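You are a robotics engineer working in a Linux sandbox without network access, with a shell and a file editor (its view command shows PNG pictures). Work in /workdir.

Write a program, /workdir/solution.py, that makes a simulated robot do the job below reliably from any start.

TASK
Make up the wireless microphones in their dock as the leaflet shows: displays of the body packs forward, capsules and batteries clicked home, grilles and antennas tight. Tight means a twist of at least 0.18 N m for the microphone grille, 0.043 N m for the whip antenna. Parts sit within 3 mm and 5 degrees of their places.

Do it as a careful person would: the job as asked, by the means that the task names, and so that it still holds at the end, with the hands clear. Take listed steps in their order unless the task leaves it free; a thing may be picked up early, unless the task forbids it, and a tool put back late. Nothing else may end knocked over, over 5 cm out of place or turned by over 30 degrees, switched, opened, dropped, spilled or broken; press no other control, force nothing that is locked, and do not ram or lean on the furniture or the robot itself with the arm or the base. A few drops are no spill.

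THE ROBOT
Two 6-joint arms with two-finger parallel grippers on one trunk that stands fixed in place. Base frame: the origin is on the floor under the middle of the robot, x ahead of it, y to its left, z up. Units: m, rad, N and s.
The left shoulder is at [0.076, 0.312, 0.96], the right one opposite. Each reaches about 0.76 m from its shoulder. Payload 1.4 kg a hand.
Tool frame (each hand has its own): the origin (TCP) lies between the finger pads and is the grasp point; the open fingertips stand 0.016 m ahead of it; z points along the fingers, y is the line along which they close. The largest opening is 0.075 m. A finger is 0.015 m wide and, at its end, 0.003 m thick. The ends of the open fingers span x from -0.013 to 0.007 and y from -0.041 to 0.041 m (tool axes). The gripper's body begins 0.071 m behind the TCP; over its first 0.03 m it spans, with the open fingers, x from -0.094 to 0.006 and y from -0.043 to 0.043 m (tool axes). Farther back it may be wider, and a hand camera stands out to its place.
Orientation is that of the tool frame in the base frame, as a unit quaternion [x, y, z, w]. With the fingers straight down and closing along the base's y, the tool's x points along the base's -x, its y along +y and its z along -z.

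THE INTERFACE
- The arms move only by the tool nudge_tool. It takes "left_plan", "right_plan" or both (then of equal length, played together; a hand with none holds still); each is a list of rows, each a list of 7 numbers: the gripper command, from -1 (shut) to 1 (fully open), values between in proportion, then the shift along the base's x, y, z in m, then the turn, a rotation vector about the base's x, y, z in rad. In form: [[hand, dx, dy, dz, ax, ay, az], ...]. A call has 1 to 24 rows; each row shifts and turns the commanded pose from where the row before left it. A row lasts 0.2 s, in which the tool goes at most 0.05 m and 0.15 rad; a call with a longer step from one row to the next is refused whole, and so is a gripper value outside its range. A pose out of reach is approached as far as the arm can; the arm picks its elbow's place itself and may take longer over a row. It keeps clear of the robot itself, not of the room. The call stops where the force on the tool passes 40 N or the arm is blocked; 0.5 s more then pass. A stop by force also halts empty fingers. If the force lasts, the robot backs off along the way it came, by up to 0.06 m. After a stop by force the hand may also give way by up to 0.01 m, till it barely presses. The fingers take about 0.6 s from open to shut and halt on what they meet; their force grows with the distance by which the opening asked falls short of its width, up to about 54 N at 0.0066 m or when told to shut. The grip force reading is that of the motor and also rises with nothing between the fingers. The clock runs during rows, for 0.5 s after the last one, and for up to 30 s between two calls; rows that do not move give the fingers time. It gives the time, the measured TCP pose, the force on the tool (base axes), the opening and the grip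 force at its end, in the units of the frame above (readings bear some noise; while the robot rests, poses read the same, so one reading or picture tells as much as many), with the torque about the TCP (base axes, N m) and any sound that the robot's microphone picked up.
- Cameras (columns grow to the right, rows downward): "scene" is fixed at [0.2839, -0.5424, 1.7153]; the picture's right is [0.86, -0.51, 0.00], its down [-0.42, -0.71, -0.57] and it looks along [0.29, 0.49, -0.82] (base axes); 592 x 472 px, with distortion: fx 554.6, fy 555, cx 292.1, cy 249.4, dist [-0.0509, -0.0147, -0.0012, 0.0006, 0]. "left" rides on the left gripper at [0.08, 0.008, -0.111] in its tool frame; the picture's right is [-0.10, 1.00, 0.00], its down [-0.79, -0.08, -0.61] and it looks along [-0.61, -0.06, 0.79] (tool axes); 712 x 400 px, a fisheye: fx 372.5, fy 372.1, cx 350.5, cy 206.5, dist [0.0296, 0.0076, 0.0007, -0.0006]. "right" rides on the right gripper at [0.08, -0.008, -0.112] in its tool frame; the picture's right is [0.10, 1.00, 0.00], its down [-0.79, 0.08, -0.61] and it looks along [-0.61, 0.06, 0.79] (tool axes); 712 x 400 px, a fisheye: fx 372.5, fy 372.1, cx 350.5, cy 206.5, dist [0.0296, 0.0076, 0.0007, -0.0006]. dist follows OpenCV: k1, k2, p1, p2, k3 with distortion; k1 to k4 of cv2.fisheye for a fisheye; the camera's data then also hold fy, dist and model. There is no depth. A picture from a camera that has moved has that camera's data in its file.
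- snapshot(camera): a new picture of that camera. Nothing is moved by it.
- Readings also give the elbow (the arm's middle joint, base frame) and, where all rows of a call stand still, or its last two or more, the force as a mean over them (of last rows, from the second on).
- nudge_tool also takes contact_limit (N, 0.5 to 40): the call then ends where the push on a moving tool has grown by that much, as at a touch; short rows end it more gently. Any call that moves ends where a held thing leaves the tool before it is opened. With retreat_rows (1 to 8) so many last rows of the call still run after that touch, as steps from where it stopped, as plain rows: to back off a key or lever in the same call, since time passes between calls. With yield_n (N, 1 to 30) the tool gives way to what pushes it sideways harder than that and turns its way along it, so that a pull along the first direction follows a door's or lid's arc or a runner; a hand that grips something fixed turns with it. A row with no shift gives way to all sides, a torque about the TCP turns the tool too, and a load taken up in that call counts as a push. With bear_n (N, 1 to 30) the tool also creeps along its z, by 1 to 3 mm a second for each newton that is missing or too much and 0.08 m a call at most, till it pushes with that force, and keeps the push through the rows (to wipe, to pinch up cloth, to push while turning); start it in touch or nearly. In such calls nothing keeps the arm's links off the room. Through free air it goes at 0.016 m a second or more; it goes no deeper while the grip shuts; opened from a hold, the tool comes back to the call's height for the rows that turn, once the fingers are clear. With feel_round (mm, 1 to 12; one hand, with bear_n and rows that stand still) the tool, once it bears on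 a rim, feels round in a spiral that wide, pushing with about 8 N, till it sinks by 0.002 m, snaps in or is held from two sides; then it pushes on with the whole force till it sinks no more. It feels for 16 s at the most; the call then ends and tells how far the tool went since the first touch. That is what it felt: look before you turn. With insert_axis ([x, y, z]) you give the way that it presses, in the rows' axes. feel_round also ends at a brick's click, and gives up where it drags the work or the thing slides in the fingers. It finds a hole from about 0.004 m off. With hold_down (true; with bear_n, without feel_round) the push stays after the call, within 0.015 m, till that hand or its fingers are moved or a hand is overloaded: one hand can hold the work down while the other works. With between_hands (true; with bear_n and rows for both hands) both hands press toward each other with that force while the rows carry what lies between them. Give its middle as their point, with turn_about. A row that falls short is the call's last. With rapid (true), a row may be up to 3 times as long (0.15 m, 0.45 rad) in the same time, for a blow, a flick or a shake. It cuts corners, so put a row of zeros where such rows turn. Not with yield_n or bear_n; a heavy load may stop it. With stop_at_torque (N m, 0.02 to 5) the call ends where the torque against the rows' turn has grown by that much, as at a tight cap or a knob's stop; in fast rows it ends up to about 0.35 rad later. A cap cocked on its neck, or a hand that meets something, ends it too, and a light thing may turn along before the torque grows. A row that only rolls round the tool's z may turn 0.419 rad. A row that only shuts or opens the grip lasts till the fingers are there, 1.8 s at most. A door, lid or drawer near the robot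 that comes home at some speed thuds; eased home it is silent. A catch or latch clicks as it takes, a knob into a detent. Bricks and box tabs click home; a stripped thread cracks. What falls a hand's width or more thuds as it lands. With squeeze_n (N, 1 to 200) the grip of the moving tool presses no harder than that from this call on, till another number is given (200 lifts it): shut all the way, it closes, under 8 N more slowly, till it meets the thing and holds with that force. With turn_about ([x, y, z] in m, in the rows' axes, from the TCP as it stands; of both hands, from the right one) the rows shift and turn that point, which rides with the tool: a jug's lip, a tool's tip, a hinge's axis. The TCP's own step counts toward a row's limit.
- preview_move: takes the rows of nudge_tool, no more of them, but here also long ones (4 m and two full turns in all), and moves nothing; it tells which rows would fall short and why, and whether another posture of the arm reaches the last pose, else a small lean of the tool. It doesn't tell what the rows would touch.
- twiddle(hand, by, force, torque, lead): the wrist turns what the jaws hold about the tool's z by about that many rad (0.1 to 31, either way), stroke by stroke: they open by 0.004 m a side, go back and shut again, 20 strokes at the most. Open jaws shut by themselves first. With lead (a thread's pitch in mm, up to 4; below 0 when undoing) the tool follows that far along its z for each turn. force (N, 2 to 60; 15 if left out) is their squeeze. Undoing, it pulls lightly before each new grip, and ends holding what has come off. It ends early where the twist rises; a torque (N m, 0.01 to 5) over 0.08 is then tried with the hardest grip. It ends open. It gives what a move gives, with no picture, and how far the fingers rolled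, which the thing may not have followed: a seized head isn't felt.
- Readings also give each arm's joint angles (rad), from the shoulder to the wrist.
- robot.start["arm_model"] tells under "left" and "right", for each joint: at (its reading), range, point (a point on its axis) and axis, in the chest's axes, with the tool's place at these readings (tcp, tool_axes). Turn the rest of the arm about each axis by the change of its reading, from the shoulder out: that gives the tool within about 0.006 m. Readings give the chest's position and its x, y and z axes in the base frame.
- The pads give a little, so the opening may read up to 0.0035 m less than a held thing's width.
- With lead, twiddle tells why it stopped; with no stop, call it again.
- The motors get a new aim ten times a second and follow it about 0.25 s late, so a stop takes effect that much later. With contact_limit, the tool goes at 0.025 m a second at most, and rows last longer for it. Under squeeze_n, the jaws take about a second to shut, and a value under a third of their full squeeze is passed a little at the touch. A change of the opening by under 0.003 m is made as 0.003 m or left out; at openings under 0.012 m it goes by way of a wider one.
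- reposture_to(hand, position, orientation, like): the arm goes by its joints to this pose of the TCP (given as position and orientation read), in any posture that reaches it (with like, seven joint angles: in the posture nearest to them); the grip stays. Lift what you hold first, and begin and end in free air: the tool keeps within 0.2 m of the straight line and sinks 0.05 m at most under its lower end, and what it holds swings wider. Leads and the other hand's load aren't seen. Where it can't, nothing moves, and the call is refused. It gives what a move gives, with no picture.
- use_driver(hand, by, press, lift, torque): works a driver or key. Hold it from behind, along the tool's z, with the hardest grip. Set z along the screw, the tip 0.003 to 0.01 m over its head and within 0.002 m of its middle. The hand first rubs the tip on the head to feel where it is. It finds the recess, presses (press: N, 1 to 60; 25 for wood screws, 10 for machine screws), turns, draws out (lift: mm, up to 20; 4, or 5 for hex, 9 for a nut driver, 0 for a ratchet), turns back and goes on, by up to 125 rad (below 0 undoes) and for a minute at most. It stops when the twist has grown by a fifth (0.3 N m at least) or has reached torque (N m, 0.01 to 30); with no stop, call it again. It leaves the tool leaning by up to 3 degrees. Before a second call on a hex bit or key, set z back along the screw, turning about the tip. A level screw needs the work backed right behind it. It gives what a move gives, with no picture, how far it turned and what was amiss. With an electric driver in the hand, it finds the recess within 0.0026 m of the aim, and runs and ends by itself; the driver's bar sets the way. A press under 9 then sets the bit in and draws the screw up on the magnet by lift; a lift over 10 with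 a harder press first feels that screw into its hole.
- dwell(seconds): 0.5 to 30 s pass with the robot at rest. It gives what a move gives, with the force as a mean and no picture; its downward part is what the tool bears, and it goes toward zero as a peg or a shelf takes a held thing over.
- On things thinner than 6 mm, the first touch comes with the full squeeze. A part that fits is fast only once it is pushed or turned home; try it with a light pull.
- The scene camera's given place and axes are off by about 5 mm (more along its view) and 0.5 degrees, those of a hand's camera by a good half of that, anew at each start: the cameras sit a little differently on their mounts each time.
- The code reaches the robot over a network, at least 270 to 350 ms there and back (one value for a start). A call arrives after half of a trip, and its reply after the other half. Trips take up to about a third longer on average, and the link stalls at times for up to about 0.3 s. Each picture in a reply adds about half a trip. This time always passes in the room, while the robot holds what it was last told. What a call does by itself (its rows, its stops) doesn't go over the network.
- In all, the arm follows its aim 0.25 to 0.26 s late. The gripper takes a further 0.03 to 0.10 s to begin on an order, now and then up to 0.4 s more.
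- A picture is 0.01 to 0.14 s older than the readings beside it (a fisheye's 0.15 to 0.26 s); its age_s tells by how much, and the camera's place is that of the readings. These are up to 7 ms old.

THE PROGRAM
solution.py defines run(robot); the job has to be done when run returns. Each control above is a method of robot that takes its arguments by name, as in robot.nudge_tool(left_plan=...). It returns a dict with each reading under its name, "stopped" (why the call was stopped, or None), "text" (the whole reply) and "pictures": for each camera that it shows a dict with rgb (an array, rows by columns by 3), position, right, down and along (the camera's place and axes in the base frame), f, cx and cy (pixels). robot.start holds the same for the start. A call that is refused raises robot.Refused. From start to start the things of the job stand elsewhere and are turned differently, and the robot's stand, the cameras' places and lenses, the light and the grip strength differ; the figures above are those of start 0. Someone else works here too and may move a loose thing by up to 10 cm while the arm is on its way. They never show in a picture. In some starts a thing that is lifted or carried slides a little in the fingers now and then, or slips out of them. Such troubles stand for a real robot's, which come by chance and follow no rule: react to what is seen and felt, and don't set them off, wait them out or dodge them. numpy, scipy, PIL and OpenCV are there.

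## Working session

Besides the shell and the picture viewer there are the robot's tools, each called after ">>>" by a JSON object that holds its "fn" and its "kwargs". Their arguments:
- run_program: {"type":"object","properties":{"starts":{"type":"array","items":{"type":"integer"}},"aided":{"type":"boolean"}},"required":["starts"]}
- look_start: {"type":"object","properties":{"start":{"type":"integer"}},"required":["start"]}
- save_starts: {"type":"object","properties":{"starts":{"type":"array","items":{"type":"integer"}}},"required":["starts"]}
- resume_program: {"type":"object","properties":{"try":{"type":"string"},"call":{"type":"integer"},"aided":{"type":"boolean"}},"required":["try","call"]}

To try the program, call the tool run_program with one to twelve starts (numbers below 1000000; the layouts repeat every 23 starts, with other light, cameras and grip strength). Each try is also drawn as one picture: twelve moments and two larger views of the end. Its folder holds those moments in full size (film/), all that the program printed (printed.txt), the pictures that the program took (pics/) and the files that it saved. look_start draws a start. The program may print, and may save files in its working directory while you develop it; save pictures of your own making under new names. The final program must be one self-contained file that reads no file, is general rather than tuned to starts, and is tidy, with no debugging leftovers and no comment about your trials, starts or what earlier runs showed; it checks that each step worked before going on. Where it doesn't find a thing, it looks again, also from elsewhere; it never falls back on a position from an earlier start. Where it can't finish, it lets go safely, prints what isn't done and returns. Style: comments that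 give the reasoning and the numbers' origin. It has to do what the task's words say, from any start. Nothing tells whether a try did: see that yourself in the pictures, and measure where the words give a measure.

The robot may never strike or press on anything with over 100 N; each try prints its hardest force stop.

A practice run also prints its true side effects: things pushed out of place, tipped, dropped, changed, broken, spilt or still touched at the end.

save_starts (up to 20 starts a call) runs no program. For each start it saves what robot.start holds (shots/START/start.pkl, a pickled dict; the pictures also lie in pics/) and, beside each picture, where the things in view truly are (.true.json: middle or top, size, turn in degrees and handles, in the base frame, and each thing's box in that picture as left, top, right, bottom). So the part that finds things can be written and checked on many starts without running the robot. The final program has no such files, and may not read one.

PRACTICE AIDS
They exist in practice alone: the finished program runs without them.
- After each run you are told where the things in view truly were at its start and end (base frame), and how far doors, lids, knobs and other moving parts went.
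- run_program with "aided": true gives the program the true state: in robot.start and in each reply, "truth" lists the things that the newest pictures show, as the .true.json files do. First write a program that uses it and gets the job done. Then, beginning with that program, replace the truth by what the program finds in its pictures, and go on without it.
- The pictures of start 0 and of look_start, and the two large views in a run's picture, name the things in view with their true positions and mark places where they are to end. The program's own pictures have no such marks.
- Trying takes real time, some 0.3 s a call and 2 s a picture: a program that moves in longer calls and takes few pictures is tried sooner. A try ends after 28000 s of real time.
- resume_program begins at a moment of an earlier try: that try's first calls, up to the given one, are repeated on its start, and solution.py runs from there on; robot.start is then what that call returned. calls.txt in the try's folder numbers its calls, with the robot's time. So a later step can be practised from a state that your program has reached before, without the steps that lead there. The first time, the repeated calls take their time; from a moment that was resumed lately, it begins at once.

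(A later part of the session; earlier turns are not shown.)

```bash
cd /workdir && sed -n 136,200p runs/056_start147/dbg.txt | grep -v "creep\|press" | cut -c1-170; echo ......; sed -n 150,275p runs/056_start159/dbg.txt | grep -v "creep" | cut -c1-170
```

```text
   look 68 [267] right 0.1s  
   retrace capsule 0.71 -> 0.74 (0.04) [ -0.3   0.    0.5  -4.4 -12.8   1.3]
   look 69 [270] left 0.2s  
   look 70 [271] right 0.1s  
   retrace capsule 0.66 -> 0.61 (-0.00) [ -2.1   0.1   2.8  -2.2 -30.8  -1.6]
   hop [0. 0.] lined up [ 0.3  0.   7.   4.6 -4.6  1.7] capsul(576 139 936 y172 t1)
   set in [ -0.5  -0.7  -5.  -13.2   3.9   1.3] capsul(575 139 924 y172 t1)
   look 71 [276] left 0.2s  
   look 72 [277] right 0.1s  
   retrace capsule 0.66 -> 0.67 (0.25) [  34.     0.1  -12.3   -3.2 -106.9  -15.4]
   seen [ -6.5   1.6 -36.4 -10.7 -95.7   0.7] capsul(576 140 923 y172 t2) handle(576 140 834 y-110 t0)
   look 73 [285] right 0.2s poor:handle 55/0.55, capsule 65/0.19 
   retrace capsule 0.19 -> 0.48 (0.38) [ 28.1  -0.6  -9.2  -1.4  69.7 -27.1]
   look 74 [289] left 0.7s poor:capsule 49/0.51, holder 54/0.56 
   look 75 [290] right 0.2s poor:capsule 77/0.24 
   retrace capsule 0.24 -> 0.81 (1.02) [  26.5    0.3   11.8    0.4 -325.8   -4.7]
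CH1 capsule: a pose is out of reach of the right arm
   look 76 [293] right 0.1s  
   retrace capsule 0.73 -> 0.81 (0.08) [ -1.4   0.2   7.8  -3.3 -29.4  23.9]
   look 77 [304] scene 0.4s  
== CH1 capsule  t=439
   look 78 [309] right 0.2s poor:capsule 66/0.44 
   retrace capsule 0.44 -> 0.60 (0.43) [  -9.6    0.8   10.7    2.4 -104.7  -19.6]
CH1 capsule: the capsule has turned in the hand
   look 79 [310] right 0.1s  
   retrace capsule 0.64 -> 0.62 (0.02) [ 1.  -0.2 -4.3 -0.2 -9.  -8.3]
   look 80 [313] right 0.1s poor:capsule 33/0.45 
   retrace capsule 0.45 -> 0.87 (0.89) [ 11.1   0.1 -18.1   6.2  66.4 -29.8]
   weight capsule [0.3]
   look 81 [321] right 0.1s  
   look 82 [328] left 0.8s poor:grille 35/0.52 ~capsule
   look 83 [331] scene 0.4s  
== CH1 capsule  t=483
  legs [('left', -45, 2, 0.7, 2.0)]
   look 84 [335] left 0.2s  
   look 85 [338] left 0.2s  
   look 86 [346] left 0.5s  
   retrace capsule 0.65 -> 0.69 (0.02) [ 1.8  0.2 -1.6 -0.6 32.6 -5.7]
   look 87 [349] left 0.7s  
   retrace capsule 0.69 -> 0.75 (0.07) [  -2.1    1.8   -3.8  -51.5 -179.3  -51.7]
   look 88 [352] right 0.2s  
   look 89 [353] left 0.6s  
   retrace capsule 0.60 -> 0.67 (0.11) [  2.2  -0.4   4.8   4.4 202.1   2.6]
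   look 90 [355] right 0.2s  
   look 91 [356] left 0.6s  
   retrace capsule 0.73 -> 0.68 (0.04) [  4.1   0.4   2.  -11.9 199.  -11. ]
   look 92 [360] right 0.1s  
   look 93 [361] left 0.8s  
   retrace capsule 0.63 -> 0.46 (-0.03) [ -1.4  -0.9  11.1 -14.1 187.2  -3.4]
   look 94 [364] right 0.2s  
......
   look 72 [294] right 0.2s  
   look 73 [297] left 0.1s  
   look 74 [298] right 0.1s poor:capsule 47/0.60 
   retrace capsule 0.60 -> 0.53 (-0.21) [  5.1  -1.   -6.8  -0.1 135.2  -5.6]
   look 75 [304] left 0.1s  
   look 76 [305] right 0.2s poor:capsule 31/0.21 
   retrace capsule 0.21 -> 0.17 (-0.10) [  7.5  -1.2 -10.5   5.5 189.3 -24.1]
   hop [0. 0.] lined up [ 0.6  0.2  2.  -7.6 12.8 -1.5] capsul(505 175 930 y-84 t1)
   set in [  1.   -0.2  -3.  -18.2  20.   -4.1] capsul(506 175 926 y-85 t2)
   look 77 [314] left 0.1s  
   look 78 [315] right 0.3s poor:handle 90/0.57, capsule 11/0.14 
   retrace capsule 0.14 -> 0.55 (0.51) [ -2.    0.  -24.7   0.3  13.5  -6.5]
   seen [  1.5 -21.9  11.1 -16.5  -4.7 -18.3] capsul(504 175 922 y-84 t0) handle(504 175 834 y-97 t0)
   look 79 [317] right 0.2s  
   retrace capsule 0.73 -> 0.65 (-0.07) [ 1.3 -0.2 -1.3  1.  29.  -5.1]
   look 80 [323] left 0.2s poor:capsule 18/0.36 
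   look 81 [324] right 0.3s poor:handle 166/0.60 
   retrace capsule 0.76 -> 0.64 (-0.16) [ -3.6  -0.  -16.3  -3.7  45.1  12.6]
   hop [0. 0.] lined up [  0.9   0.4   7.8 -18.9   4.5  -3.9] capsul(504 196 927 y-83 t2)
   set in [  0.2   0.3  -7.3 -30.4  18.4  -5.4] capsul(503 196 912 y-83 t2)
   look 82 [329] left 0.3s poor:capsule 19/0.58 
   register 11 of 24, 0 of 2, doubt 8
   look 83 [330] right 0.4s  
   seen [ 0.5  5.3 -2.1 56.3 18.6  0. ] capsul(504 197 913 y-83 t2) handle(504 174 834 y-97 t0)
   register 84 of 109, 1 of 2, doubt 10
   look 84 [332] right 0.8s poor:handle 107/0.57, capsule 48/0.44 
   retrace capsule 0.44 -> 0.44 (0.30) [-29.   -0.7   0.1   3.9   1.5 -11.7]
   look 85 [337] left 0.2s  
   look 86 [338] right 0.4s poor:handle 106/0.58, capsule 54/0.28 
   retrace capsule 0.28 -> 0.32 (0.13) [  8.   -0.9   4.8  16.4 216.8 -41.4]
   look 87 [342] left 0.3s poor:capsule 59/0.37 
   retrace capsule 0.37 -> 0.86 (0.92) [ 0.2 -0.3 16.3  7.1 92.1 -6.4]
   register 40 of 84, 1 of 2, doubt 17
   register 43 of 75, 1 of 2, doubt 34
   align [59.9 51.5 -8. ] [-0.3  0.4  0.1 -1.3  0.2  2.5]
   look 88 [343] right 0.9s poor:handle 108/0.50, capsule 42/0.42 
   retrace capsule 0.42 -> 0.48 (-0.07) [12.4 -0.2 -3.7 -5.1 -3.4 18.1]
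   look 89 [349] left 0.2s  
   look 90 [350] right 0.3s poor:capsule 45/0.56 
   retrace capsule 0.56 -> 0.45 (-0.07) [-3.1 -0.3  5.6 -1.8 28.3  9.7]
   look 91 [361] left 0.1s  
   look 92 [362] right 0.2s poor:capsule 34/0.38 
   retrace capsule 0.38 -> 0.23 (-0.16) [  10.8    0.    -3.   -11.3 -159.7   22.7]
   hop [1.1 0. ] lined up [ 2.1  0.7  9.3 -1.2  3.1 -0. ] capsul(505 177 938 y-83 t1)
   set in [ 2.7  1.   4.  -7.1  8.9 -0.1] capsul(506 178 933 y-83 t1)
   register 42 of 57, 1 of 2, doubt 7
   look 93 [377] right 0.5s poor:handle 99/0.56 
   retrace capsule 0.60 -> 0.48 (0.14) [  3.3  -0.3   5.8   7.2  21.4 -17.5]
   look 94 [380] left 0.2s  
   look 95 [381] right 0.3s poor:capsule 36/0.33 
   retrace capsule 0.33 -> 0.31 (-0.18) [  6.4  -1.6  -8.4   6.3 228.4 -29.9]
   look 96 [385] left 0.1s  
   look 97 [386] right 0.2s poor:capsule 38/0.51 
   retrace capsule 0.51 -> 0.62 (0.26) [  2.6  -1.2  10.8 -11.6  -2.3  19.4]
   look 98 [391] left 0.2s  
   look 99 [392] right 0.2s  
   retrace capsule 0.64 -> 0.49 (0.14) [ 10.2  -0.6  -4.1   7.7 146.7 -17.6]
   look 100 [403] left 0.2s  
   look 101 [404] right 0.3s poor:handle 105/0.50, capsule 22/0.35 
   retrace capsule 0.35 -> 0.36 (-0.12) [  -2.    -0.2  -18.3    5.7 -183.8  -15.9]
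   hop [-0.5  1. ] lined up [ 0.8  5.1 -0.3  9.5 -2.8 28.9] capsul(505 181 928 y-82 t0)
   set in [-1.9  4.  -1.  -0.5  6.9 29.3] capsul(502 180 928 y-82 t1)
   register 69 of 94, 1 of 2, doubt 7
   look 102 [409] right 0.6s poor:capsule 41/0.38 
   retrace capsule 0.38 -> 0.40 (0.07) [ 12.3  -0.3  -4.6  -4.6 -68.5   7.7]
   look 103 [412] left 0.2s  
   look 104 [413] right 0.3s poor:capsule 41/0.37 
   retrace capsule 0.37 -> 0.68 (0.31) [  6.7  -2.1  19.3  -8.2 236.   25.2]
   look 105 [418] left 0.3s poor:capsule 133/0.40 
   retrace capsule 0.40 -> 0.46 (0.24) [  1.5  -0.6   4.   -4.1 -30.1  78.5]
   look 106 [419] right 0.3s poor:blue ring 71/0.60 
   hop [-0.6 -1. ] lined up [-0.5 -0.8  2.6 -3.1  6.2  5.8] capsul(506 153 939 y-83 t13)
   set in [ -1.5  -1.5  -9.2 -13.2  28.5   5.9] capsul(506 152 927 y-83 t13)
   look 107 [426] left 0.3s poor:capsule 128/0.37 
   retrace capsule 0.37 -> 0.65 (0.62) [ 28.3  -0.   -2.2   2.  -35.7   2.1]
   look 108 [427] right 0.3s  
   seen [ -2.6  -6.8 -32.6  18.   37.8   7.9] capsul(505 151 925 y-83 t13) handle(504 175 834 y-97 t0)
   look 109 [434] right 0.2s poor:capsule 69/0.25 
   retrace capsule 0.25 -> 0.20 (0.12) [-7.5 -0.5 -8.3 -2.  93.7 30.8]
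   look 110 [437] left 0.3s poor:capsule 136/0.50 
   retrace capsule 0.50 -> 0.55 (0.26) [ 40.2   0.7   6.3  15.1  92.8 -14.1]
   look 111 [438] right 0.1s  
   caught (np.float64(0.0024023184439558106), np.float64(-0.030231430298660156), np.float64(0.10065057581281632)) capsul(505 159 970 y-83 t12) handle(504 175 834 y-97 t0)
   press 0.0 [ -3.5   2.  -39.4] [1.2 0.2 1.3] 
   press 0.0 [ -1.4  -1.8 -46.5] [-1.2 -1.5  0.6] 
   press 0.0 [  0.6  -2.  -50.4] [0.  0.1 0.8] 
   press 0.0 [ -1.6  -1.3 -54.4] [0.7 0.  0. ] 
   press 0.0 [ -1.4  -1.3 -57.8] [0.6 0.8 0.5] 
   press 0.0 [ -1.4  -1.2 -61.5] [0.4 0.2 1.6] 
   press 0.0 [ -1.9  -1.6 -64.9] [ 1.1 -0.1  1. ] 
   press 0.0 [ -0.7  -0.9 -69.1] [-3.6 -1.7  1.1] 
   press 0.0 [ -0.6  -0.8 -72.4] [-3.6 -2.7  0.4] 
   press 0.0 [ -0.2  -0.4 -76.3] [-4.4 -2.1  1.4] 
   press 0.0 [  0.5   0.  -80.7] [1.7 0.5 0.4] 
   press 0.0 [ -1.6  -0.8 -83.5] [ 0.2 -0.4  1. ] 
   press 0.0 [ -0.4  -0.2 -84.4] [-1.7 -1.7  0.6] 
   press 2.0 [ -0.7  -0.3 -85.2] [-3.6 -2.3  4.3] 
   press 4.0 [ -1.3  -0.  -86.2] [-1.9 -1.6  5.5] 
   press 6.0 [ -1.4  -0.  -86.8] [ 0.8 -0.6  7.8] 
   press 8.0 [ -2.5  -0.2 -87.9] [-0.4 -1.1 11.7] 
   press 10.0 [ -3.5   0.4 -88.9] [-1.8 -2.5 13.4] 
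   press 12.0 [ -3.7  -0.8 -90.6] [ 1.  -0.7 14.9] 
   press 12.0 [ -3.7  -0.7 -90.6] [ 1.2 -0.7 15. ] 
   press 14.0 [ -5.   -1.1 -91.8] [-1.1 -1.3 18.4] 
   press 16.0 [ -7.   -1.3 -93. ] [-0.6 -1.3 19.7] 
   press 18.0 [ -8.2  -2.1 -95.9] [ 0.4 -2.  21.3] 
   press 18.0 [ -7.4  -1.3 -95.7] [ 0.1 -1.1 22.1] 
   press 20.0 [ -9.2  -2.  -97.2] [ 0.8 -1.1 24. ] 
   weight capsule [0.3]
   look 112 [477] right 0.1s  
   look 113 [482] left 0.7s poor:beige pack 28/0.40, capsule 86/0.10 
   retrace capsule 0.10 -> 0.04 (-0.04) [ 0.4  0.3 -0.6  1.4 -6.1 -0.1]
   look 114 [489] right 0.2s poor:handle 72/0.58, capsule 81/0.06 
   retrace capsule 0.06 -> 0.15 (0.05) [ -2.7  -1.7  -2.9 -10.1  26.4  -0. ]
   look 115 [496] left 0.2s poor:capsule 81/0.06 
   retrace capsule 0.06 -> 0.17 (0.00) [-2.2  0.8 -2.3  6.2 18.5  0.8]
CH1 capsule: the capsule is gone from its place
   look 116 [499] scene 0.5s  +capsule
== CH1 capsule  t=698
```

```bash
cd /workdir && export OPENBLAS_NUM_THREADS=1 PYTHONPATH=$PYTHONPATH:dev && sed -n 132,152p runs/056_start159/dbg.txt | cut -c1-150; python3 dev/ovs.py 056_start159 4 1.6 220,100,480,330 68 69 70 71 72 73 74 75 76 77 78 79
```

```text
CHECKPOINT 244
== CH1 capsule  t=346
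  legs [('left', 135, 2, 1.1, 1.8), ('right', 80, 2, 1.6, 1.6)]
   look 64 [252] left 0.9s  
   look 65 [256] left 0.2s  
   look 66 [262] left 0.4s  
   retrace capsule 0.72 -> 0.75 (0.05) [ -0.9  -0.2   1.7   5.7 -13.2  -4.9]
   look 67 [267] left 0.2s  
   retrace capsule 0.68 -> 0.77 (0.17) [  1.4   0.4  -3.6  26.6 137.9  38.4]
   creep 0.0 to go 19.7 [-0.7 -0.6 -0.   1.9 -1.1 -3.6] capsul(369 1 772 y-42 t92)
   creep 0.0 to go 10.1 [-0.   2.6 -0.   4.3  2.9 -1.2] capsul(370 5 762 y-37 t92)
   creep 0.0 to go 0.3 [ 0.4  3.1 -0.   4.   3.1  2.4] capsul(370 5 753 y-36 t92)
   weight capsule [0.3]
   look 68 [275] left 0.1s  
  legs [('right', 80, 2, 0.4, 1.6)]
   look 69 [281] right 0.9s  
   look 70 [284] right 0.7s  
   look 71 [289] right 0.5s  
   look 72 [294] right 0.2s  
   look 73 [297] left 0.1s  
   look 74 [298] right 0.1s poor:capsule 47/0.60 
```

View /workdir/view/a.png

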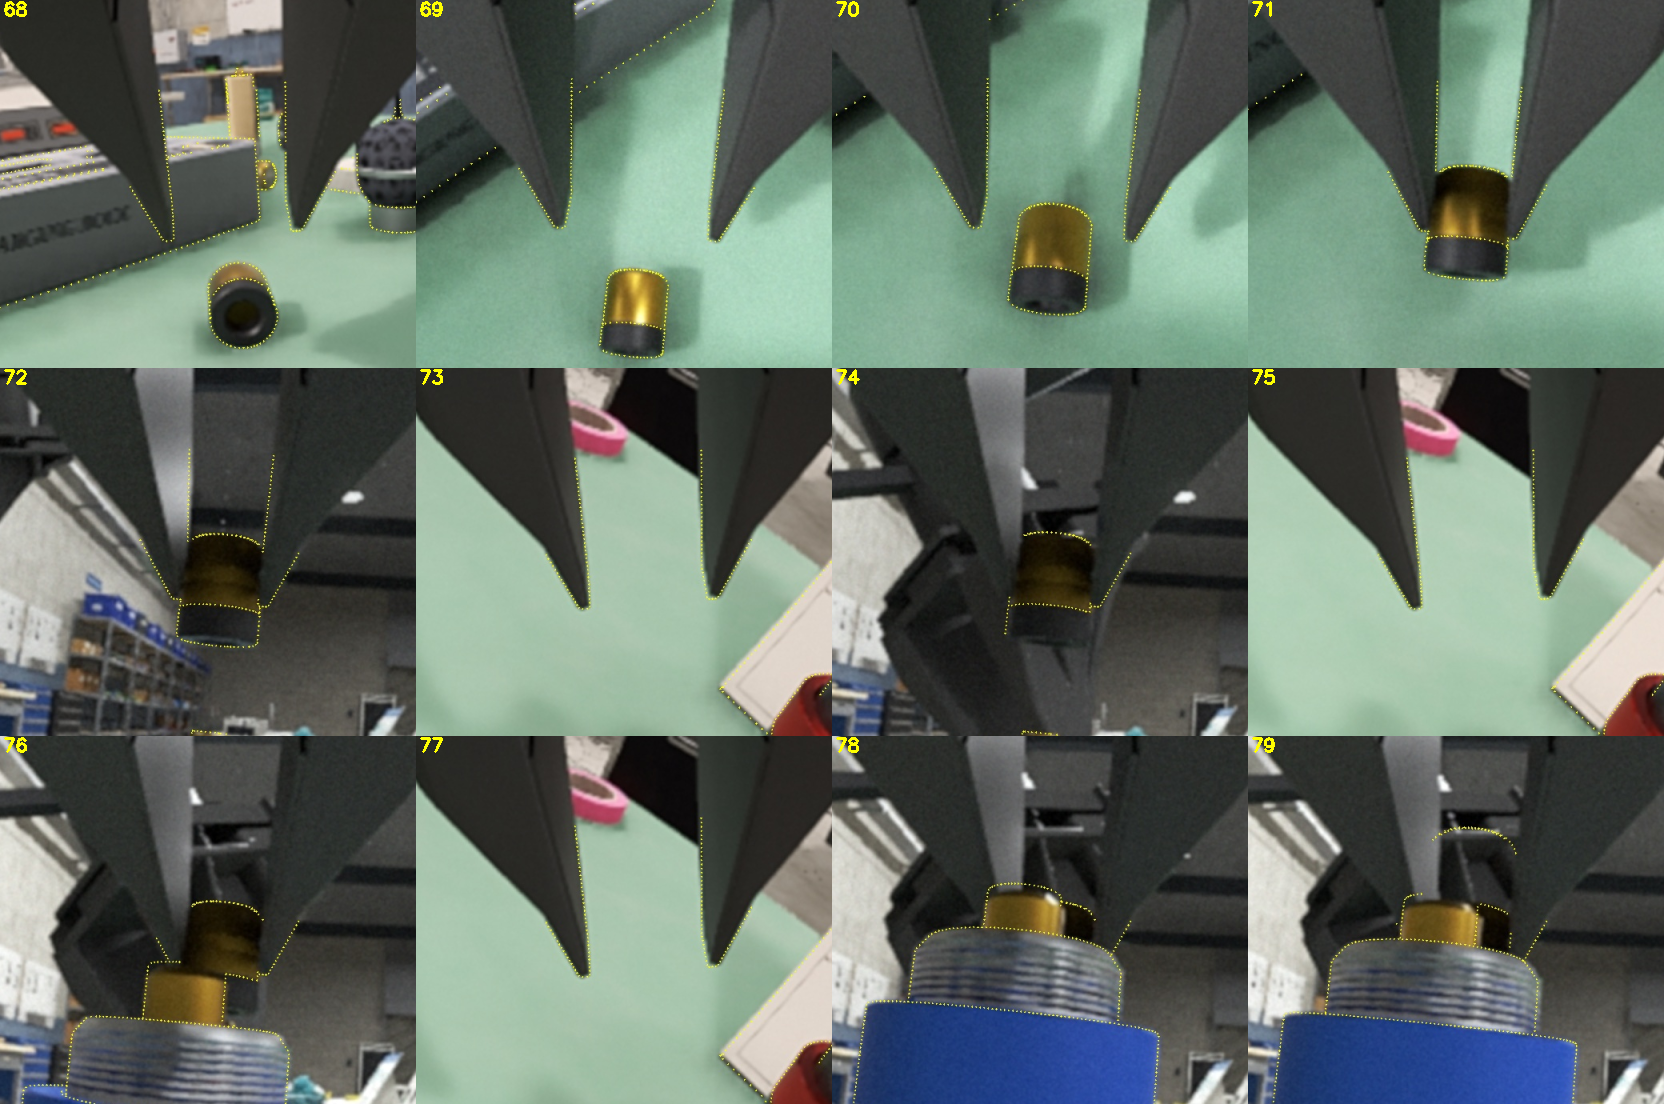

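```bash
cd /workdir && sed -n 1,327p src/c_vision.py; grep -n "CAPSULE" src/b_shapes.py src/f_plan.py
```

```text
# ----------------------------------------------------------------------------
# Cameras
# ----------------------------------------------------------------------------
def camera_pose(picture):
    u, _, vt = np.linalg.svd(np.column_stack([picture['right'], picture['down'], picture['along']]))
    return pose(u @ vt, picture['position'])


class View:
    """A picture with its lens and the pose from which it was taken."""

    def __init__(self, picture, T):
        self.T, self.rgb = T, picture['rgb']
        self.focal = np.array([picture['f'], picture['fy']])
        self.middle = np.array([picture['cx'], picture['cy']])
        self.dist, self.fisheye = np.asarray(picture['dist'], float), picture['model'] == 'fisheye'
        self.size = np.array(self.rgb.shape[1::-1])

    @cached_property
    def smooth(self):
        return cv2.GaussianBlur(self.rgb.astype(np.float32), (0, 0), 0.7)

    @property
    def eye(self):
        return self.T[:3, 3]

    def stretch(self, angle):
        k, a2 = self.dist, np.minimum(angle ** 2, 2.5)
        return 1 + a2 * (k[0] + a2 * (k[1] + a2 * (k[2] + a2 * k[3])))

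    def project(self, points):
        c = (np.asarray(points, float) - self.eye) @ self.T[:3, :3]
        if self.fisheye:
            r = np.hypot(c[..., 0], c[..., 1]) + 1e-12
            angle = np.arctan2(r, c[..., 2])
            return c[..., :2] * (angle * self.stretch(angle) / r)[..., None] * self.focal + self.middle
        k1, k2, p1, p2, k3 = self.dist
        a, b = np.moveaxis(c[..., :2] / np.maximum(c[..., 2:], 1e-3), -1, 0)
        r2 = np.minimum(a * a + b * b, 1.0)
        k = 1 + r2 * (k1 + r2 * (k2 + r2 * k3))
        return np.stack([a * k + 2 * p1 * a * b + p2 * (r2 + 2 * a * a),
                         b * k + p1 * (r2 + 2 * b * b) + 2 * p2 * a * b], -1) * self.focal + self.middle

    def rates(self, points):
        """How each point's pixel moves for a twist (shift at the base's origin, turn) of what it lies on."""
        step = self.project(points + 1e-5 * np.eye(3)[:, None]) - self.project(points)
        slope = step.transpose(1, 2, 0) / 1e-5
        return np.concatenate([slope, np.cross(points[:, None], slope)], -1)

    def grain(self, point):
        """The size of a pixel at that point."""
        return np.linalg.norm(point - self.eye, axis=-1) / self.focal[0]

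    def rays(self, pixels):
        xy = (np.asarray(pixels, float).reshape(-1, 2) - self.middle) / self.focal
        if self.fisheye:
            bent = angle = np.linalg.norm(xy, axis=1) + 1e-12
            for _ in range(5):
                angle = bent / self.stretch(angle)
            c = np.c_[xy * (np.sin(angle) / bent)[:, None], np.cos(angle)]
        else:
            xy = cv2.undistortPoints(xy[:, None], np.eye(3), self.dist)[:, 0] if len(xy) else xy
            c = unit(np.c_[xy, np.ones(len(xy))])
        return c @ self.T[:3, :3].T

    def on_level(self, rays, z):
        return self.eye + rays * ((z - self.eye[2]) / np.minimum(rays[:, 2], -1e-3))[:, None]

    def shows(self, pixels, border=4):
        within = (pixels > border) & (pixels < self.size - 1 - border)
        return within[..., 0] & within[..., 1]

    def colours(self, pixels):
        """Colours at a 2-d array of pixel positions."""
        return cv2.remap(self.smooth, pixels.astype(np.float32), None, cv2.INTER_LINEAR,
                         borderMode=cv2.BORDER_REPLICATE)


def render(eye, rays, bodies):
    """Depth, colour and owner along these rays for a list of (shape, pose). An unknown colour is nan."""
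    depth, owner = np.full(len(rays), np.inf), np.full(len(rays), -1)
    on_table = rays[:, 2] * 1.0 < TABLE_Z - eye[2]
    colour = np.where(on_table[:, None], TABLE_COLOUR, np.nan)
    for index, (shape, T) in enumerate(bodies):
        R = T[:3, :3]
        to_centre = R @ shape.centre + T[:3, 3] - eye
        along = rays @ to_centre
        near = np.nonzero((to_centre @ to_centre - along ** 2 < shape.radius ** 2) & (along > -shape.radius))[0]
        if not len(near):
            continue
        local_eye, local_rays = (eye - T[:3, 3]) @ R, rays[near] @ R
        for solid in shape.solids:
            met, reach, face = solid.hits(local_eye, local_rays)
            front = reach < depth[near[met]]
            met = near[met[front]]
            depth[met], owner[met] = reach[front], index
            # The light comes from above, so upright faces are darker than level ones.
            colour[met] = solid.colour * (0.66 + 0.34 * solid.normals[face[front]] @ R[2])[:, None]
    return depth, colour, owner


class Edges:
    """Points on the visible edges of some of the bodies, with the change of colour expected across each."""

    def __init__(self, view, bodies, wanted, spacing):
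        ends, owner, trust = [np.zeros((0, 2, 3))], [], []
        for index in wanted:
            shape, T = bodies[index]
            eye = (view.eye - T[:3, 3]) @ T[:3, :3]
            for solid in shape.solids:
                if solid.trust:
                    ends.append(place(T, solid.outline(eye)))
                    owner += [index] * len(ends[-1])
                    trust += [solid.trust] * len(ends[-1])
        ends, owner, trust = np.vstack(ends), np.array(owner, int), np.array(trust)
        length = np.linalg.norm(np.diff(view.project(ends), axis=1)[:, 0], axis=1) / spacing
        count = np.clip(np.floor(length + np.arange(len(length)) * 0.618 % 1), 0, 80).astype(int)
        edge = np.repeat(np.arange(len(count)), count)
        part = (np.arange(len(edge)) - np.repeat(np.cumsum(count) - count, count) + 0.5) / count[edge]
        points = ends[edge, 0] + (ends[edge, 1] - ends[edge, 0]) * part[:, None]
        inside = view.shows(view.project(points))
        points, edge = points[inside], edge[inside]
        pixels, owner = view.project(points), owner[edge]
        along = unit(view.project(points + 1e-4 * unit(ends[edge, 1] - ends[edge, 0])) - pixels)
        normals = np.c_[-along[:, 1], along[:, 0]]
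        beside = pixels + np.array([1.2, -1.2, 3, -3])[:, None, None] * normals
        depth, colour, seen = (a.reshape(4, len(points), *a.shape[1:]) for a in render(view.eye, view.rays(beside), bodies))
        own = np.linalg.norm(points - view.eye, axis=1)
        hidden = ((depth < own - 2 * MM) & (seen != owner)).any(0) | (depth[:2].max(0) < own - 3 * MM)
        change = colour[0] - colour[1]
        unknown = np.isnan(change[:, 0])
        change = np.nan_to_num(change)
        contrast = np.linalg.norm(change, axis=1)
        # An edge within a body that has another close by is easily mistaken for that one.
        crowded = (seen[:2] == owner).all(0) & ~(np.linalg.norm(colour[2:] - colour[:2], axis=2) < 20).all(0)
        keep = ~hidden & ~crowded & ((contrast > 22) | unknown) & (seen[:2] == owner).any(0)
        self.weight = (trust[edge] * np.where(unknown, 0.4, np.minimum(contrast / 70, 1)))[keep]
        self.owner, self.normals, self.change = owner[keep], normals[keep], unit(change)[keep]
        self.local = points[keep]
        for index in np.unique(self.owner):
            self.local[self.owner == index] = place(inverse(bodies[index][1]), self.local[self.owner == index])

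    def points(self, bodies):
        T = np.array([T for _, T in bodies])[self.owner]
        return np.einsum('nij,nj->ni', T[:, :3, :3], self.local) + T[:, :3, 3]

    def search(self, view, pixels, reach):
        """The three best steps of the expected colour across each edge: offsets in pixels, and strengths up to 1."""
        at = np.arange(-np.ceil(reach.max()) - 1.5, np.ceil(reach.max()) + 1.6, 0.5)
        profile = view.colours(pixels[:, None] + at[:, None] * self.normals[:, None])
        slope = profile[:, 2:] - profile[:, :-2]
        size = np.linalg.norm(slope, axis=2)
        agreeing = np.maximum(np.einsum('nsk,nk->ns', slope, self.change), 0) ** 2 / (size + 1e-6)
        score = np.where(self.change.any(1)[:, None], agreeing, size)
        a, b, c = score[:, :-2], score[:, 1:-1], score[:, 2:]
        peak = (b > a) & (b >= c) & (b > 4) & (np.abs(at[2:-2]) <= reach[:, None])
        offset = at[2:-2] + peak * 0.25 * (a - c) / np.minimum(a - 2 * b + c, -1e-6)
        best = np.argsort(-b * peak, axis=1)[:, :3]
        return np.take_along_axis(offset, best, 1), np.minimum(np.take_along_axis(b * peak, best, 1) / 25, 1)


# ----------------------------------------------------------------------------
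# The estimate: one Kalman filter over a tree of frames. Its states are the
# errors of both arms and cameras and the pose of each thing in its parent, so
# a picture of a part in the hand and of its seat sharpens their difference.
# ----------------------------------------------------------------------------
def adjoint(R, origin):
    """Twist (shift at the base's origin, turn) for a shift and turn in axes R about a point."""
    A = np.zeros((6, 6))
    A[:3, :3] = A[3:, 3:] = R
    A[:3, 3:] = np.cross(origin, R.T).T
    return A


class Estimate:
    def __init__(self):
        self.x, self.cov = np.zeros(0), np.zeros((0, 0))

    def add(self, spread, mean=0.0):
        slot = slice(len(self.x), len(self.x) + len(spread))
        self.x, self.cov = np.pad(self.x, (0, len(spread))), np.pad(self.cov, (0, len(spread)))
        self.reset(slot, spread, mean)
        return slot

    def reset(self, slot, spread, mean=0.0):
        self.cov[slot], self.cov[:, slot], self.x[slot] = 0, 0, mean
        self.loosen(slot, spread)

    def loosen(self, slot, spread):
        self.cov[slot, slot] += np.diag(np.square(spread)) if np.ndim(spread) == 1 else spread @ spread.T

    def fade(self, slot, keep, spread):
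        """Let a passing error die away and a new one of that spread take its place."""
        self.x[slot] *= keep
        self.cov.T[:, slot] *= keep
        self.cov[:, slot] *= keep
        self.loosen(slot, np.asarray(spread) * np.sqrt(1 - keep ** 2))

    def observe(self, H, value, noise, credible=np.inf):
        """Values that are off by more than `credible` spreads count the less, the farther off they are."""
        miss, doubt = value - H @ self.x, H @ self.cov @ H.T + np.diag(np.square(noise))
        gain = np.linalg.solve(doubt, H @ self.cov).T / max(miss @ np.linalg.solve(doubt, miss) / credible ** 2, 1)
        if credible < 99: CHI.append(miss @ np.linalg.solve(doubt, miss))  # DEV
        self.x = self.x + gain @ miss
        self.cov = self.cov - gain @ H @ self.cov


def spread_of(shift_mm, turn_deg):
    return np.r_[np.broadcast_to(shift_mm, 3) * MM, np.broadcast_to(turn_deg, 3) * DEG]


class Frame:
    """A pose in a parent frame (None: the room). Its error is counted in the parent's axes."""

    def __init__(self, estimate, parent, local, spread, shape=None):
        self.estimate, self.shape = estimate, shape
        self.slot = estimate.add(spread)
        self.put(parent, local, spread)

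    def put(self, parent, local, spread, pivot=None):
        self.parent, self.origin = parent, local
        self.estimate.reset(self.slot, np.zeros(6))
        self.loosen(spread, pivot)

    def hang_on(self, parent, spread):
        """Change the parent and stay in place."""
        self.put(parent, inverse(parent.T) @ self.T if parent else self.T, spread)

    def loosen(self, spread, pivot=None):
        """Add doubt. Its turns go about `pivot` (in the parent's frame), else about the shape's middle."""
        if pivot is None:
            pivot = place(self.local, self.shape.centre if self.shape else np.zeros(3))
        self.estimate.loosen(self.slot, adjoint(np.eye(3), pivot - self.local[:3, 3]) * spread)

    @property
    def local(self):
        return moved(self.origin, self.estimate.x[self.slot])

    @property
    def T(self):
        return self.parent.T @ self.local if self.parent else self.local

    def rates(self):
        """The frame's twist for each state of the estimate."""
        above = self.parent.T if self.parent else np.eye(4)
        A = self.parent.rates() if self.parent else np.zeros((6, len(self.estimate.x)))
        A[:, self.slot] = adjoint(above[:3, :3], (above @ self.local)[:3, 3])
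        return A


def fit_edges(view, camera, frames, screens):
    """Move the estimate till the frames' edges lie on the picture's.

    `screens` are further (shape, pose) that only hide things. Gives the new covariance and, for each
    frame, the length of edge in view and the share of it that was found.
    """
    estimate, count = camera.estimate, len(frames)
    start, cov, own = estimate.x.copy(), estimate.cov, np.zeros((count, 6))

    def posed():
        view.T = camera.T
        return [(f.shape, moved(f.T, own[i])) for i, f in enumerate(frames)] + screens

    bodies = posed()
    seeing = camera.rates()
    A = np.vstack([f.rates() - seeing for f in frames])
    about = np.array([adjoint(np.eye(3), T[:3, 3]) for _, T in bodies[:count]])
    prior = A @ cov @ A.T
    blocks = [slice(6 * i, 6 * i + 6) for i in range(count)]
    for i, b in enumerate(blocks):
        # Shading and shapes are never modelled exactly, so a picture may have a whole body some 0.4 pixels off.
        middle = place(bodies[i][1], frames[i].shape.centre)
        slack = adjoint(np.eye(3), middle) * spread_of(0.15, 0.25) * max(view.grain(middle) / (0.4 * MM), 1)
        prior[b, b] += slack @ slack.T
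    twist, reach, edges, travel = np.zeros(6 * count), None, None, np.inf
    for final in (False,) * 6 + (True,):
        if travel > 1.5:
            edges, travel = Edges(view, bodies, range(count), 3.0), 0.0
        if not len(edges.owner):
            estimate.x = start
            return cov, np.zeros(count), np.zeros(count)
        points = edges.points(bodies)
        J, pixels = np.einsum('nd,ndk->nk', edges.normals, view.rates(points)), view.project(points)
        mine = [edges.owner == i for i in range(count)]
        if reach is None:
            doubt = [np.sqrt(np.max(np.sum(J[m] @ prior[b, b] * J[m], 1), initial=0)) for m, b in zip(mine, blocks)]
            reach = np.clip(3 * np.array(doubt), 3.0, 36.0)
        offset, strength = edges.search(view, pixels, reach[edges.owner])
        offset += np.sum(J * twist.reshape(-1, 6)[edges.owner], 1)[:, None]
        before = twist
        # Each edge is drawn softly to its candidates; the softness shrinks as the pose settles.
        for softness in np.geomspace(0.6, 0.2, 6):
            scale = np.maximum(softness * reach, 0.6)[edges.owner, None]
            miss = offset - np.sum(J * twist.reshape(-1, 6)[edges.owner], 1)[:, None]
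            share = strength * np.exp(-0.5 * (miss / scale) ** 2)
            share *= edges.weight[:, None] / (share.sum(1, keepdims=True) + 0.1) / (2 * scale) ** 2
            H, pull = np.zeros_like(prior), np.zeros(len(twist))
            for m, b in zip(mine, blocks):
                H[b, b], pull[b] = J[m].T @ (J[m] * share[m].sum(1)[:, None]), J[m].T @ (share * offset)[m].sum(1)
            gain = np.linalg.inv(np.eye(len(twist)) + H @ prior)
            twist = prior @ gain @ pull
        estimate.x = start + cov @ A.T @ gain @ pull
        own = np.linalg.solve(about, (twist - A @ (estimate.x - start)).reshape(-1, 6, 1))[..., 0]
        bodies = posed()
        step = np.abs(np.sum(J * (twist - before).reshape(-1, 6)[edges.owner], 1)).max()
        travel += step
        if final or (reach.max() <= 3.0 and step < 0.5):
            break
        reach = np.maximum(reach * 0.55, 3.0)
    # From close by it shows that the large things' edges are rounded off by a millimetre.
    rounding = np.array([f.shape.solids[0].creases * MM for f in frames])[edges.owner] / view.grain(points)
    found = ((np.abs(miss) < np.maximum(rounding, 1.2)[:, None]) & (strength > 0.2)).any(1)
    length = np.array([edges.weight[m].sum() for m in mine])
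    agreed = np.array([edges.weight[m & found].sum() for m in mine]) / np.maximum(length, 1e-9)
    lever = A @ cov
    cov = cov - lever.T @ gain @ H @ lever
    return (cov + cov.T) / 2, length, agreed


def fit_alone(view, shape, T, play, screens):
    """Fit one shape's edges from a pose on, changing nothing else. Gives its pose, edge length and share found."""
    estimate = Estimate()
    frame = Frame(estimate, None, T, play, shape)
    _, length, agreed = fit_edges(view, Frame(estimate, None, view.T, np.zeros(6)), [frame], screens)
    return frame.T, length[0], agreed[0]
src/b_shapes.py:151:CAPSULE = Shape('capsule', [lathe([(9.6, 0), (10.3, 0.7), (10.3, 7.8)], (50, 53, 49)),
src/b_shapes.py:203:RESTS = {HANDLE: [lying(15, 2 / 135)], CAPSULE: [lying(10), UPRIGHT], ANTENNA: [lying(6.4)],
src/b_shapes.py:206:FALLS = {CAPSULE: [upside_down(CAPSULE)], GRILLE: [lying(17, 0.2), upside_down(GRILLE)],
src/b_shapes.py:210:TIPPING = {CAPSULE: [lying(18, -20 * DEG)], GRILLE: [lying(35.5, -20 * DEG), lying(17, 0.2)]}
src/b_shapes.py:211:ROUND = (HANDLE, *RINGS, CAPSULE, GRILLE, ANTENNA)
src/f_plan.py:43:    CAPSULE: grasps_of(((0,), 20, ((15, 0), (18, 0.3), (21, 1.0)), (DEEP, SHALLOW, TIP)),
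src/f_plan.py:56:           for shape, azimuths in ((CAPSULE, (0,)), (BATTERY, range(0, 180, 15)))}
```

```bash
cd /workdir && sed -n 60,140p src/b_shapes.py; sed -n 1,60p src/f_plan.py; grep -n "def bodies" -A8 src/d_arm.py
```

```text
        z = d[..., 2]
        boxed = np.hypot(np.maximum(r, 0), np.maximum(z, 0)) + np.minimum(np.maximum(r, z), 0) - all_over
        return np.maximum(boxed, (points @ self.normals.T - self.offsets).max(-1)) if self.tapered else boxed


def loop(half_x, half_y, corner, z, at=(0, 0), steps=6):
    a = (np.arange(4 * steps) + 0.5) * np.pi / (2 * steps)
    r = corner / np.sqrt(np.cos(np.pi / (4 * steps)))  # the polygon straddles the true arc
    return np.c_[at[0] + np.sign(np.cos(a)) * (half_x - corner) + r * np.cos(a),
                 at[1] + np.sign(np.sin(a)) * (half_y - corner) + r * np.sin(a), np.full(4 * steps, z)]


def lathe(profile, colour, at=(0, 0), **options):
    options.setdefault('rounding', (max(r for r, _ in profile), 0))
    return Solid(np.vstack([loop(r, r, r, z, at) for r, z in profile]), colour, **options)


def tube(radius, z0, z1, colour, **options):
    return lathe([(radius, z0), (radius, z1)], colour, **options)


def block(half_x, half_y, corner, z0, z1, colour, **options):
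    corners = [loop(half_x, half_y, corner, z, steps=3) for z in (z0, z1)]
    return Solid(np.vstack(corners), colour, (corner, 0), **options)


def brick(xs, ys, zs, colour, **options):
    return Solid([(x, y, z) for x in xs for y in ys for z in zs], colour, **options)


def spot(radius, z, colour, **options):
    return tube(radius, z - 0.05, z + 0.05, colour, flat=True, **options)


def patch(xs, ys, z, colour, **options):
    return brick(xs, ys, (z - 0.05, z + 0.05), colour, flat=True, **options)


def skin(solids, spacing):
    """Points spread over the solids; `spacing` gives their distance at each place."""
    rng = np.random.default_rng(0)
    triangles = np.vstack([s.triangles for s in solids if not s.flat])
    area = np.linalg.norm(np.cross(triangles[:, 1] - triangles[:, 0], triangles[:, 2] - triangles[:, 0]), axis=1)
    picked = triangles[rng.choice(len(area), 3000, p=area / area.sum())]
    edges = np.vstack([s.ends[s.sharp] for s in solids if not s.flat])
    along = np.linspace(0.1, 0.9, 9)[:, None, None]
    pool = np.vstack([triangles.reshape(-1, 3), (edges[:, 0] * along + edges[:, 1] * (1 - along)).reshape(-1, 3),
                      np.einsum('nk,nkd->nd', rng.dirichlet(np.ones(3), len(picked)), picked)])
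    points = []
    while len(pool):
        points.append(pool[0])
        pool = pool[np.linalg.norm(pool - pool[0], axis=1) > spacing(pool[0])]
    return np.array(points)


class Shape:
    """A `mottled` shape shows many other colours besides those of its solids."""

    def __init__(self, name, solids, mottled=False):
        self.name, self.solids, self.mottled = name, solids, mottled
        low = np.min([s.centre - s.half for s in solids], 0)
        high = np.max([s.centre + s.half for s in solids], 0)
        self.centre, self.size = (low + high) / 2, high - low
        self.radius = max(np.linalg.norm(s.centre - self.centre) + s.radius for s in solids)
        self.skin = skin(solids, lambda p: max(6 * MM, self.radius / 8))

    def distance(self, points):
        return np.min([s.distance(points) for s in self.solids if not s.flat], 0)


# Sizes and colours are measured from close pictures of the parts. Each part's frame has its origin in
# the middle of its foot and z up its length, as it stands when assembled.
TABLE_Z = 0.742
TABLE_COLOUR = np.array([130.0, 165.0, 139.0])
GOLD, HOLE, BLACK = (165, 140, 58), (42, 43, 45), (38, 39, 36)
SOCKETS, POCKETS, DOCK_TOP = ((-122, 8), (-46, 8)), ((30, 8), (112, 8)), 46

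# The label strip lies along the dock's -y side; its coloured squares tell the channels apart. The lit
# walls of the holes blur their rims, so these count for little.
DOCK = Shape('dock', [block(161.8, 49.6, 10, 0, DOCK_TOP, (166, 171, 175), creases=True),
                      patch((-152, 152), (-45.3, -21.5), DOCK_TOP, (75, 75, 77))]


# ----------------------------------------------------------------------------
# Choosing grasps. A part goes to its seat in one grasp if some grasp fits both
# where it lies and where it belongs; else it is put down on the way, turned or
# nearer the other arm, and taken anew.
# ----------------------------------------------------------------------------
# Right by the robot's shelf the hand has to lean backward, and 37 degrees is as far as the table lets it.
TILTS = np.r_[-165:0:15, 0:30:10, 30:80:5, 80:130:10, 135:181:15, -127, -53, -37, 127] * DEG
APPROACH_GAP, RELEASE_GAP = 16 * MM, 8 * MM  # opening beyond the part's width
BACK_OFF = 60 * MM
NO = np.inf


class Grasps:
    """Tool poses in a part's frame, each with the width of the part there and a cost."""

    def __init__(self, rows):
        self.T, self.width, self.cost = (np.array(column) for column in zip(*rows))


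def family(azimuths, width, heights, contacts, turn=UPRIGHT):
    """Grasps, in degrees and mm, whose jaws close square to the part's length while the tool tilts from it by any of TILTS.

    A height is (how far up the part, cost); a contact is (x, z, cost), the spot on the pads that takes it.
    A `turn` of the whole family makes the jaws close on the part's ends instead.
    """
    return [(shift(0, 0, height * MM) @ turn @ leaning(azimuth * DEG, tilt) @ shift(-x * MM, 0, -z * MM), width * MM, dear + shallow)
            for azimuth in azimuths for height, dear in heights for x, z, shallow in contacts for tilt in TILTS]


def grasps_of(*families):
    return Grasps([row for arguments in families for row in family(*arguments)])


DEEP, SHALLOW, TIP, VERY_TIP = (0, 2, 0.0), (1.5, 8, 0.3), (2, 11.5, 0.7), (2.5, 13.3, 1.2)
PACK_GRASPS = grasps_of(((90, 270), 64, ((62, 0.3), (72, 0.5)), (DEEP, SHALLOW)),
                        ((0, 180), 32, ((58, 0.0), (70, 0.1)), (DEEP,)))
RING_GRASPS = grasps_of(((0,), 35, ((6.5, 0), (8, 0.3), (9.5, 0.8)), (TIP,)))
GRASPS = {
    HANDLE: grasps_of(((0,), 33, ((75, 0.1), (95, 0.0), (115, 0.3)), (DEEP, SHALLOW))),
    RED_RING: RING_GRASPS, BLUE_RING: RING_GRASPS,
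    CAPSULE: grasps_of(((0,), 20, ((15, 0), (18, 0.3), (21, 1.0)), (DEEP, SHALLOW, TIP)),
                       ((0, 180), 26, ((13, 0.5),), (TIP,), rot_z(np.pi / 2) @ rot_x(np.pi / 2))),
    GRILLE: grasps_of(((0,), 47, ((31, 0),), (DEEP, SHALLOW))),
    BLACK_PACK: PACK_GRASPS, BEIGE_PACK: PACK_GRASPS,
    ANTENNA: grasps_of(((0,), 12.8, ((22, 0), (28, 0.2)), (DEEP, SHALLOW, TIP, VERY_TIP))),
    BATTERY: grasps_of(((90, 270), 36, ((31, 0), (52, 0)), (SHALLOW, TIP, VERY_TIP)),
                       ((0, 180), 14, ((52, 0),), (SHALLOW,)),
                       ((0, 180), 61.6, ((30.8, 0.5),), (TIP, VERY_TIP, (4, 15, 2.0)), rot_x(np.pi / 2))),
}

# Shut fingers press with the front edge of their tips; these poses hover 4 mm over a part's top.
FINGER_EDGE, PRESS_HOVER = np.array([6.5, 0, 16.5]) * MM, 4 * MM
PRESSES = {shape: grasps_of((azimuths, 0, (((shape.size[2] + PRESS_HOVER) / MM, 0),), ((*FINGER_EDGE[::2] / MM, 0),)))
           for shape, azimuths in ((CAPSULE, (0,)), (BATTERY, range(0, 180, 15)))}


def alike(shape, T):
    """The poses that can't be told from T, as far as jaws that close level can use them."""
308:    def bodies(self, T=None, width=None):
309-        """The hand's shapes with their poses, as it is now or for another tool pose and opening."""
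310-        T, width = self.T if T is None else T, self.width if width is None else width
311-        return [(PALM, T)] + [(shape, T @ shift(0, sign * width / 2, 0)) for shape, sign in zip(FINGERS, (-1, 1))]
312-
313-    def balls(self, frames=None):
314-        """Centres and radii of balls that enclose the camera, its strut, the gripper's motor, the wrist's and the links.
315-
316-        Their sizes are fitted to the places at which previews say that the arms would meet.
```

```bash
cd /workdir && export OPENBLAS_NUM_THREADS=1 PYTHONPATH=$PYTHONPATH:dev && cat > dev/t50.py <<'E'
# collect looks that show a held thing -> dev/held.pkl
from offline import *
G=load(); globals().update(G)
SH={s.name:s for s in STOCK}
BAD={'157':range(67,125),'159':range(78,116),'147':range(72,80),'155':range(184,0)}
out=[]
for d in sorted(glob.glob('runs/056_*')):
    start,log=read_log(d); shut={'left':False,'right':False}
    for n,name,kw,r,k in log:
        if name=='nudge_tool':
            for s in shut:
                if kw.get(s+'_plan'): shut[s]=kw[s+'_plan'][-1][0]==-1
        if name!='snapshot' or kw['camera']=='scene' or k in BAD.get(d[-3:],()) or not any(shut.values()): continue
        o=pickle.load(open(f'{d}/ov/{k:03d}.pkl','rb')); b=o['bodies']; side=kw['camera']; other='left' if side=='right' else 'right'
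        for s,tool,fs in ((side,b[-4][1],(b[-6][1],b[-5][1])),(other,b[-3][1],(b[-2][1],b[-1][1]))):
            if not shut[s] or np.linalg.norm((fs[0]-fs[1])[:3,3])<.008: continue
            for i,(nm,T) in enumerate(b[:-6]):
                if SH[nm] in FITS and SH[nm].distance(place(inverse(T)@tool,[(0,0,.008)]))[0]<.004:
                    out.append(dict(run=d[-3:],look=k,own=s==side,i=i,name=nm,tool=tool,bodies=b,T=o['T'],picture=o['picture'],dist=SH[nm].distance(place(inverse(T)@tool,[(0,0,.008)]))[0]))
# one thing for a look: the last one mounted (grille covers capsule)
keep={}
for e in out:
    key=(e['run'],e['look'],e['own']); rank=['handle','black pack','beige pack','red ring','blue ring','capsule','grille','antenna','battery'].index(e['name'])
    if key not in keep or rank>keep[key][0]: keep[key]=(rank,e)
out=[e for _,e in keep.values()]
for e in out: e['picture']=dict(e['picture'],rgb=cv2.imencode('.png',e['picture']['rgb'])[1])
pickle.dump(out,open('dev/held.pkl','wb'))
import collections,builtins; builtins.print(collections.Counter((e['name'],e['own']) for e in out))
E
python3 dev/t50.py; ls -la dev/held.pkl; grep -n "FINGERS =\|PALM =" -A2 src/*.py | head
```

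```text
Counter({('battery', True): 184, ('antenna', True): 167, ('capsule', True): 158, ('handle', True): 153, ('grille', True): 129, ('black pack', True): 122, ('antenna', False): 107, ('battery', False): 93, ('beige pack', True): 88, ('handle', False): 82, ('capsule', False): 79, ('grille', False): 78, ('red ring', True): 65, ('blue ring', True): 62, ('black pack', False): 50, ('blue ring', False): 42, ('beige pack', False): 42, ('red ring', False): 39})
-rw-r--r-- 1 agent agent 741398089 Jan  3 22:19 dev/held.pkl
src/b_shapes.py:185:FINGERS = [finger(-1), finger(1)]
src/b_shapes.py:186:PALM = Shape('palm', [brick((-94, 6), (-45, 45), (-101, -60), HAND_COLOUR, trust=0)])
src/b_shapes.py-187-FINGER_SKINS = [skin(f.solids, lambda p: 4 * MM + 0.14 * np.linalg.norm(p)) for f in FINGERS]
src/b_shapes.py-188-PALM_SKIN = skin(PALM.solids, lambda p: 18 * MM)
```

```bash
cd /workdir && export OPENBLAS_NUM_THREADS=1 PYTHONPATH=$PYTHONPATH:dev && rm dev/held.pkl && sed -i "s/picture=o\['picture'\],//; /^for e in out: e\['picture'\]/d" dev/t50.py && python3 dev/t50.py >/dev/null && cat > dev/t51.py <<'E'
# features of the slide search on null and slid cases: t51.py part(0/1) -> /tmp/feat{part}.pkl
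from offline import *
G=load(); globals().update(G); import builtins
SH={s.name:s for s in STOCK}
data=pickle.load(open('dev/held.pkl','rb')); part=int(sys.argv[1]); rng=np.random.default_rng(part); out=[]
for e in data[part::2]:
    o=pickle.load(open('runs/056_start%s/ov/%03d.pkl'%(e['run'],e['look']),'rb')); view=View(o['picture'],e['T']); b=e['bodies']; shape=SH[e['name']]; true=b[e['i']][1]; tool=e['tool']
    hands=[(s,T) for s,(_,T) in zip([FINGERS[1],FINGERS[0],PALM,PALM,FINGERS[0],FINGERS[1]],b[-6:])]
    screens=[(SH[n],T) for i,(n,T) in enumerate(b[:-6]) if i!=e['i']]+hands+[(TRUNK,np.eye(4))]
    canvas=Canvas(view)
    for body in screens:
        at,depth=canvas.covered(*body); canvas.depth.flat[at]=depth
    for case in ('null','slid') if rng.random()<.6 else ('null',):
        local=inverse(tool)@true; d=np.zeros(6)
        if case=='slid':
            size=rng.uniform(4,min(28,shape.radius/MM*.7))*MM; way=unit(-tool[2,:3]*[1,0,1]+.4*rng.normal(size=3)*[1,0,1]); d=np.r_[size*way,0,rng.normal()*4*DEG,0]
            local=inverse(small_move(d))@local
        now,length,share=fit_alone(view,shape,tool@local,spread_of(1.5,1.5) if case=='slid' else spread_of(.3,.3),screens)
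        if share<.45: now=tool@local
        local=inverse(tool)@now
        least,enough=(8,.85) if e['own'] else (40,.5)
        err=lambda T: np.linalg.norm(place(T,[(0,0,0),(0,0,shape.size[2])])-place(true,[(0,0,0),(0,0,shape.size[2])]),axis=1).max()/MM
        pad=lambda poses: shape.distance(place(inverse(poses)@tool,[(0,0,.005)]))[...,0]/MM
        row=dict(key=(e['run'],e['look'],e['own'],e['name']),case=case,size=np.linalg.norm(d[:3])/MM,now=(length,share,canvas.outlined(shape,now,now[None])[0],err(now),pad(now)),trials=[],ptrue=pad(true))
        out.append(row)
        if not(length>least and share<enough): continue
        slides=SLIDE_IN_HAND*rng.standard_t(4,(2000,6)); slides[:,:3]-=rng.uniform(-.003,.035,(2000,1))*tool[2,:3]*[1,0,1]
        poses=tool@np.array([small_move(x) for x in slides])@local; poses=poses[pad(poses)<8]
        if not len(poses): continue
        ev,pixels=canvas.outlined(shape,now,poses),view.project(place(poses,shape.skin[::10]))
        while len(row['trials'])<10 and ev.max()>-np.inf:
            best=ev.argmax(); T,l,a=fit_alone(view,shape,poses[best],spread_of(1.0,2.5),screens)
            row['trials'].append((l,a,canvas.outlined(shape,T,T[None])[0],err(T),pad(T),np.linalg.norm(place(T,shape.centre)-place(now,shape.centre))/MM))
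            ev[np.abs(pixels-pixels[best]).max((1,2))<6]=-np.inf
pickle.dump(out,open('/tmp/feat%d.pkl'%part,'wb'))
E
(timeout 570 python3 dev/t51.py 0 & timeout 570 python3 dev/t51.py 1; wait); ls -la /tmp/feat*
```

```text
-rw-r--r-- 1 agent agent 1061590 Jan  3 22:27 /tmp/feat0.pkl
-rw-r--r-- 1 agent agent  889794 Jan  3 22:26 /tmp/feat1.pkl
```

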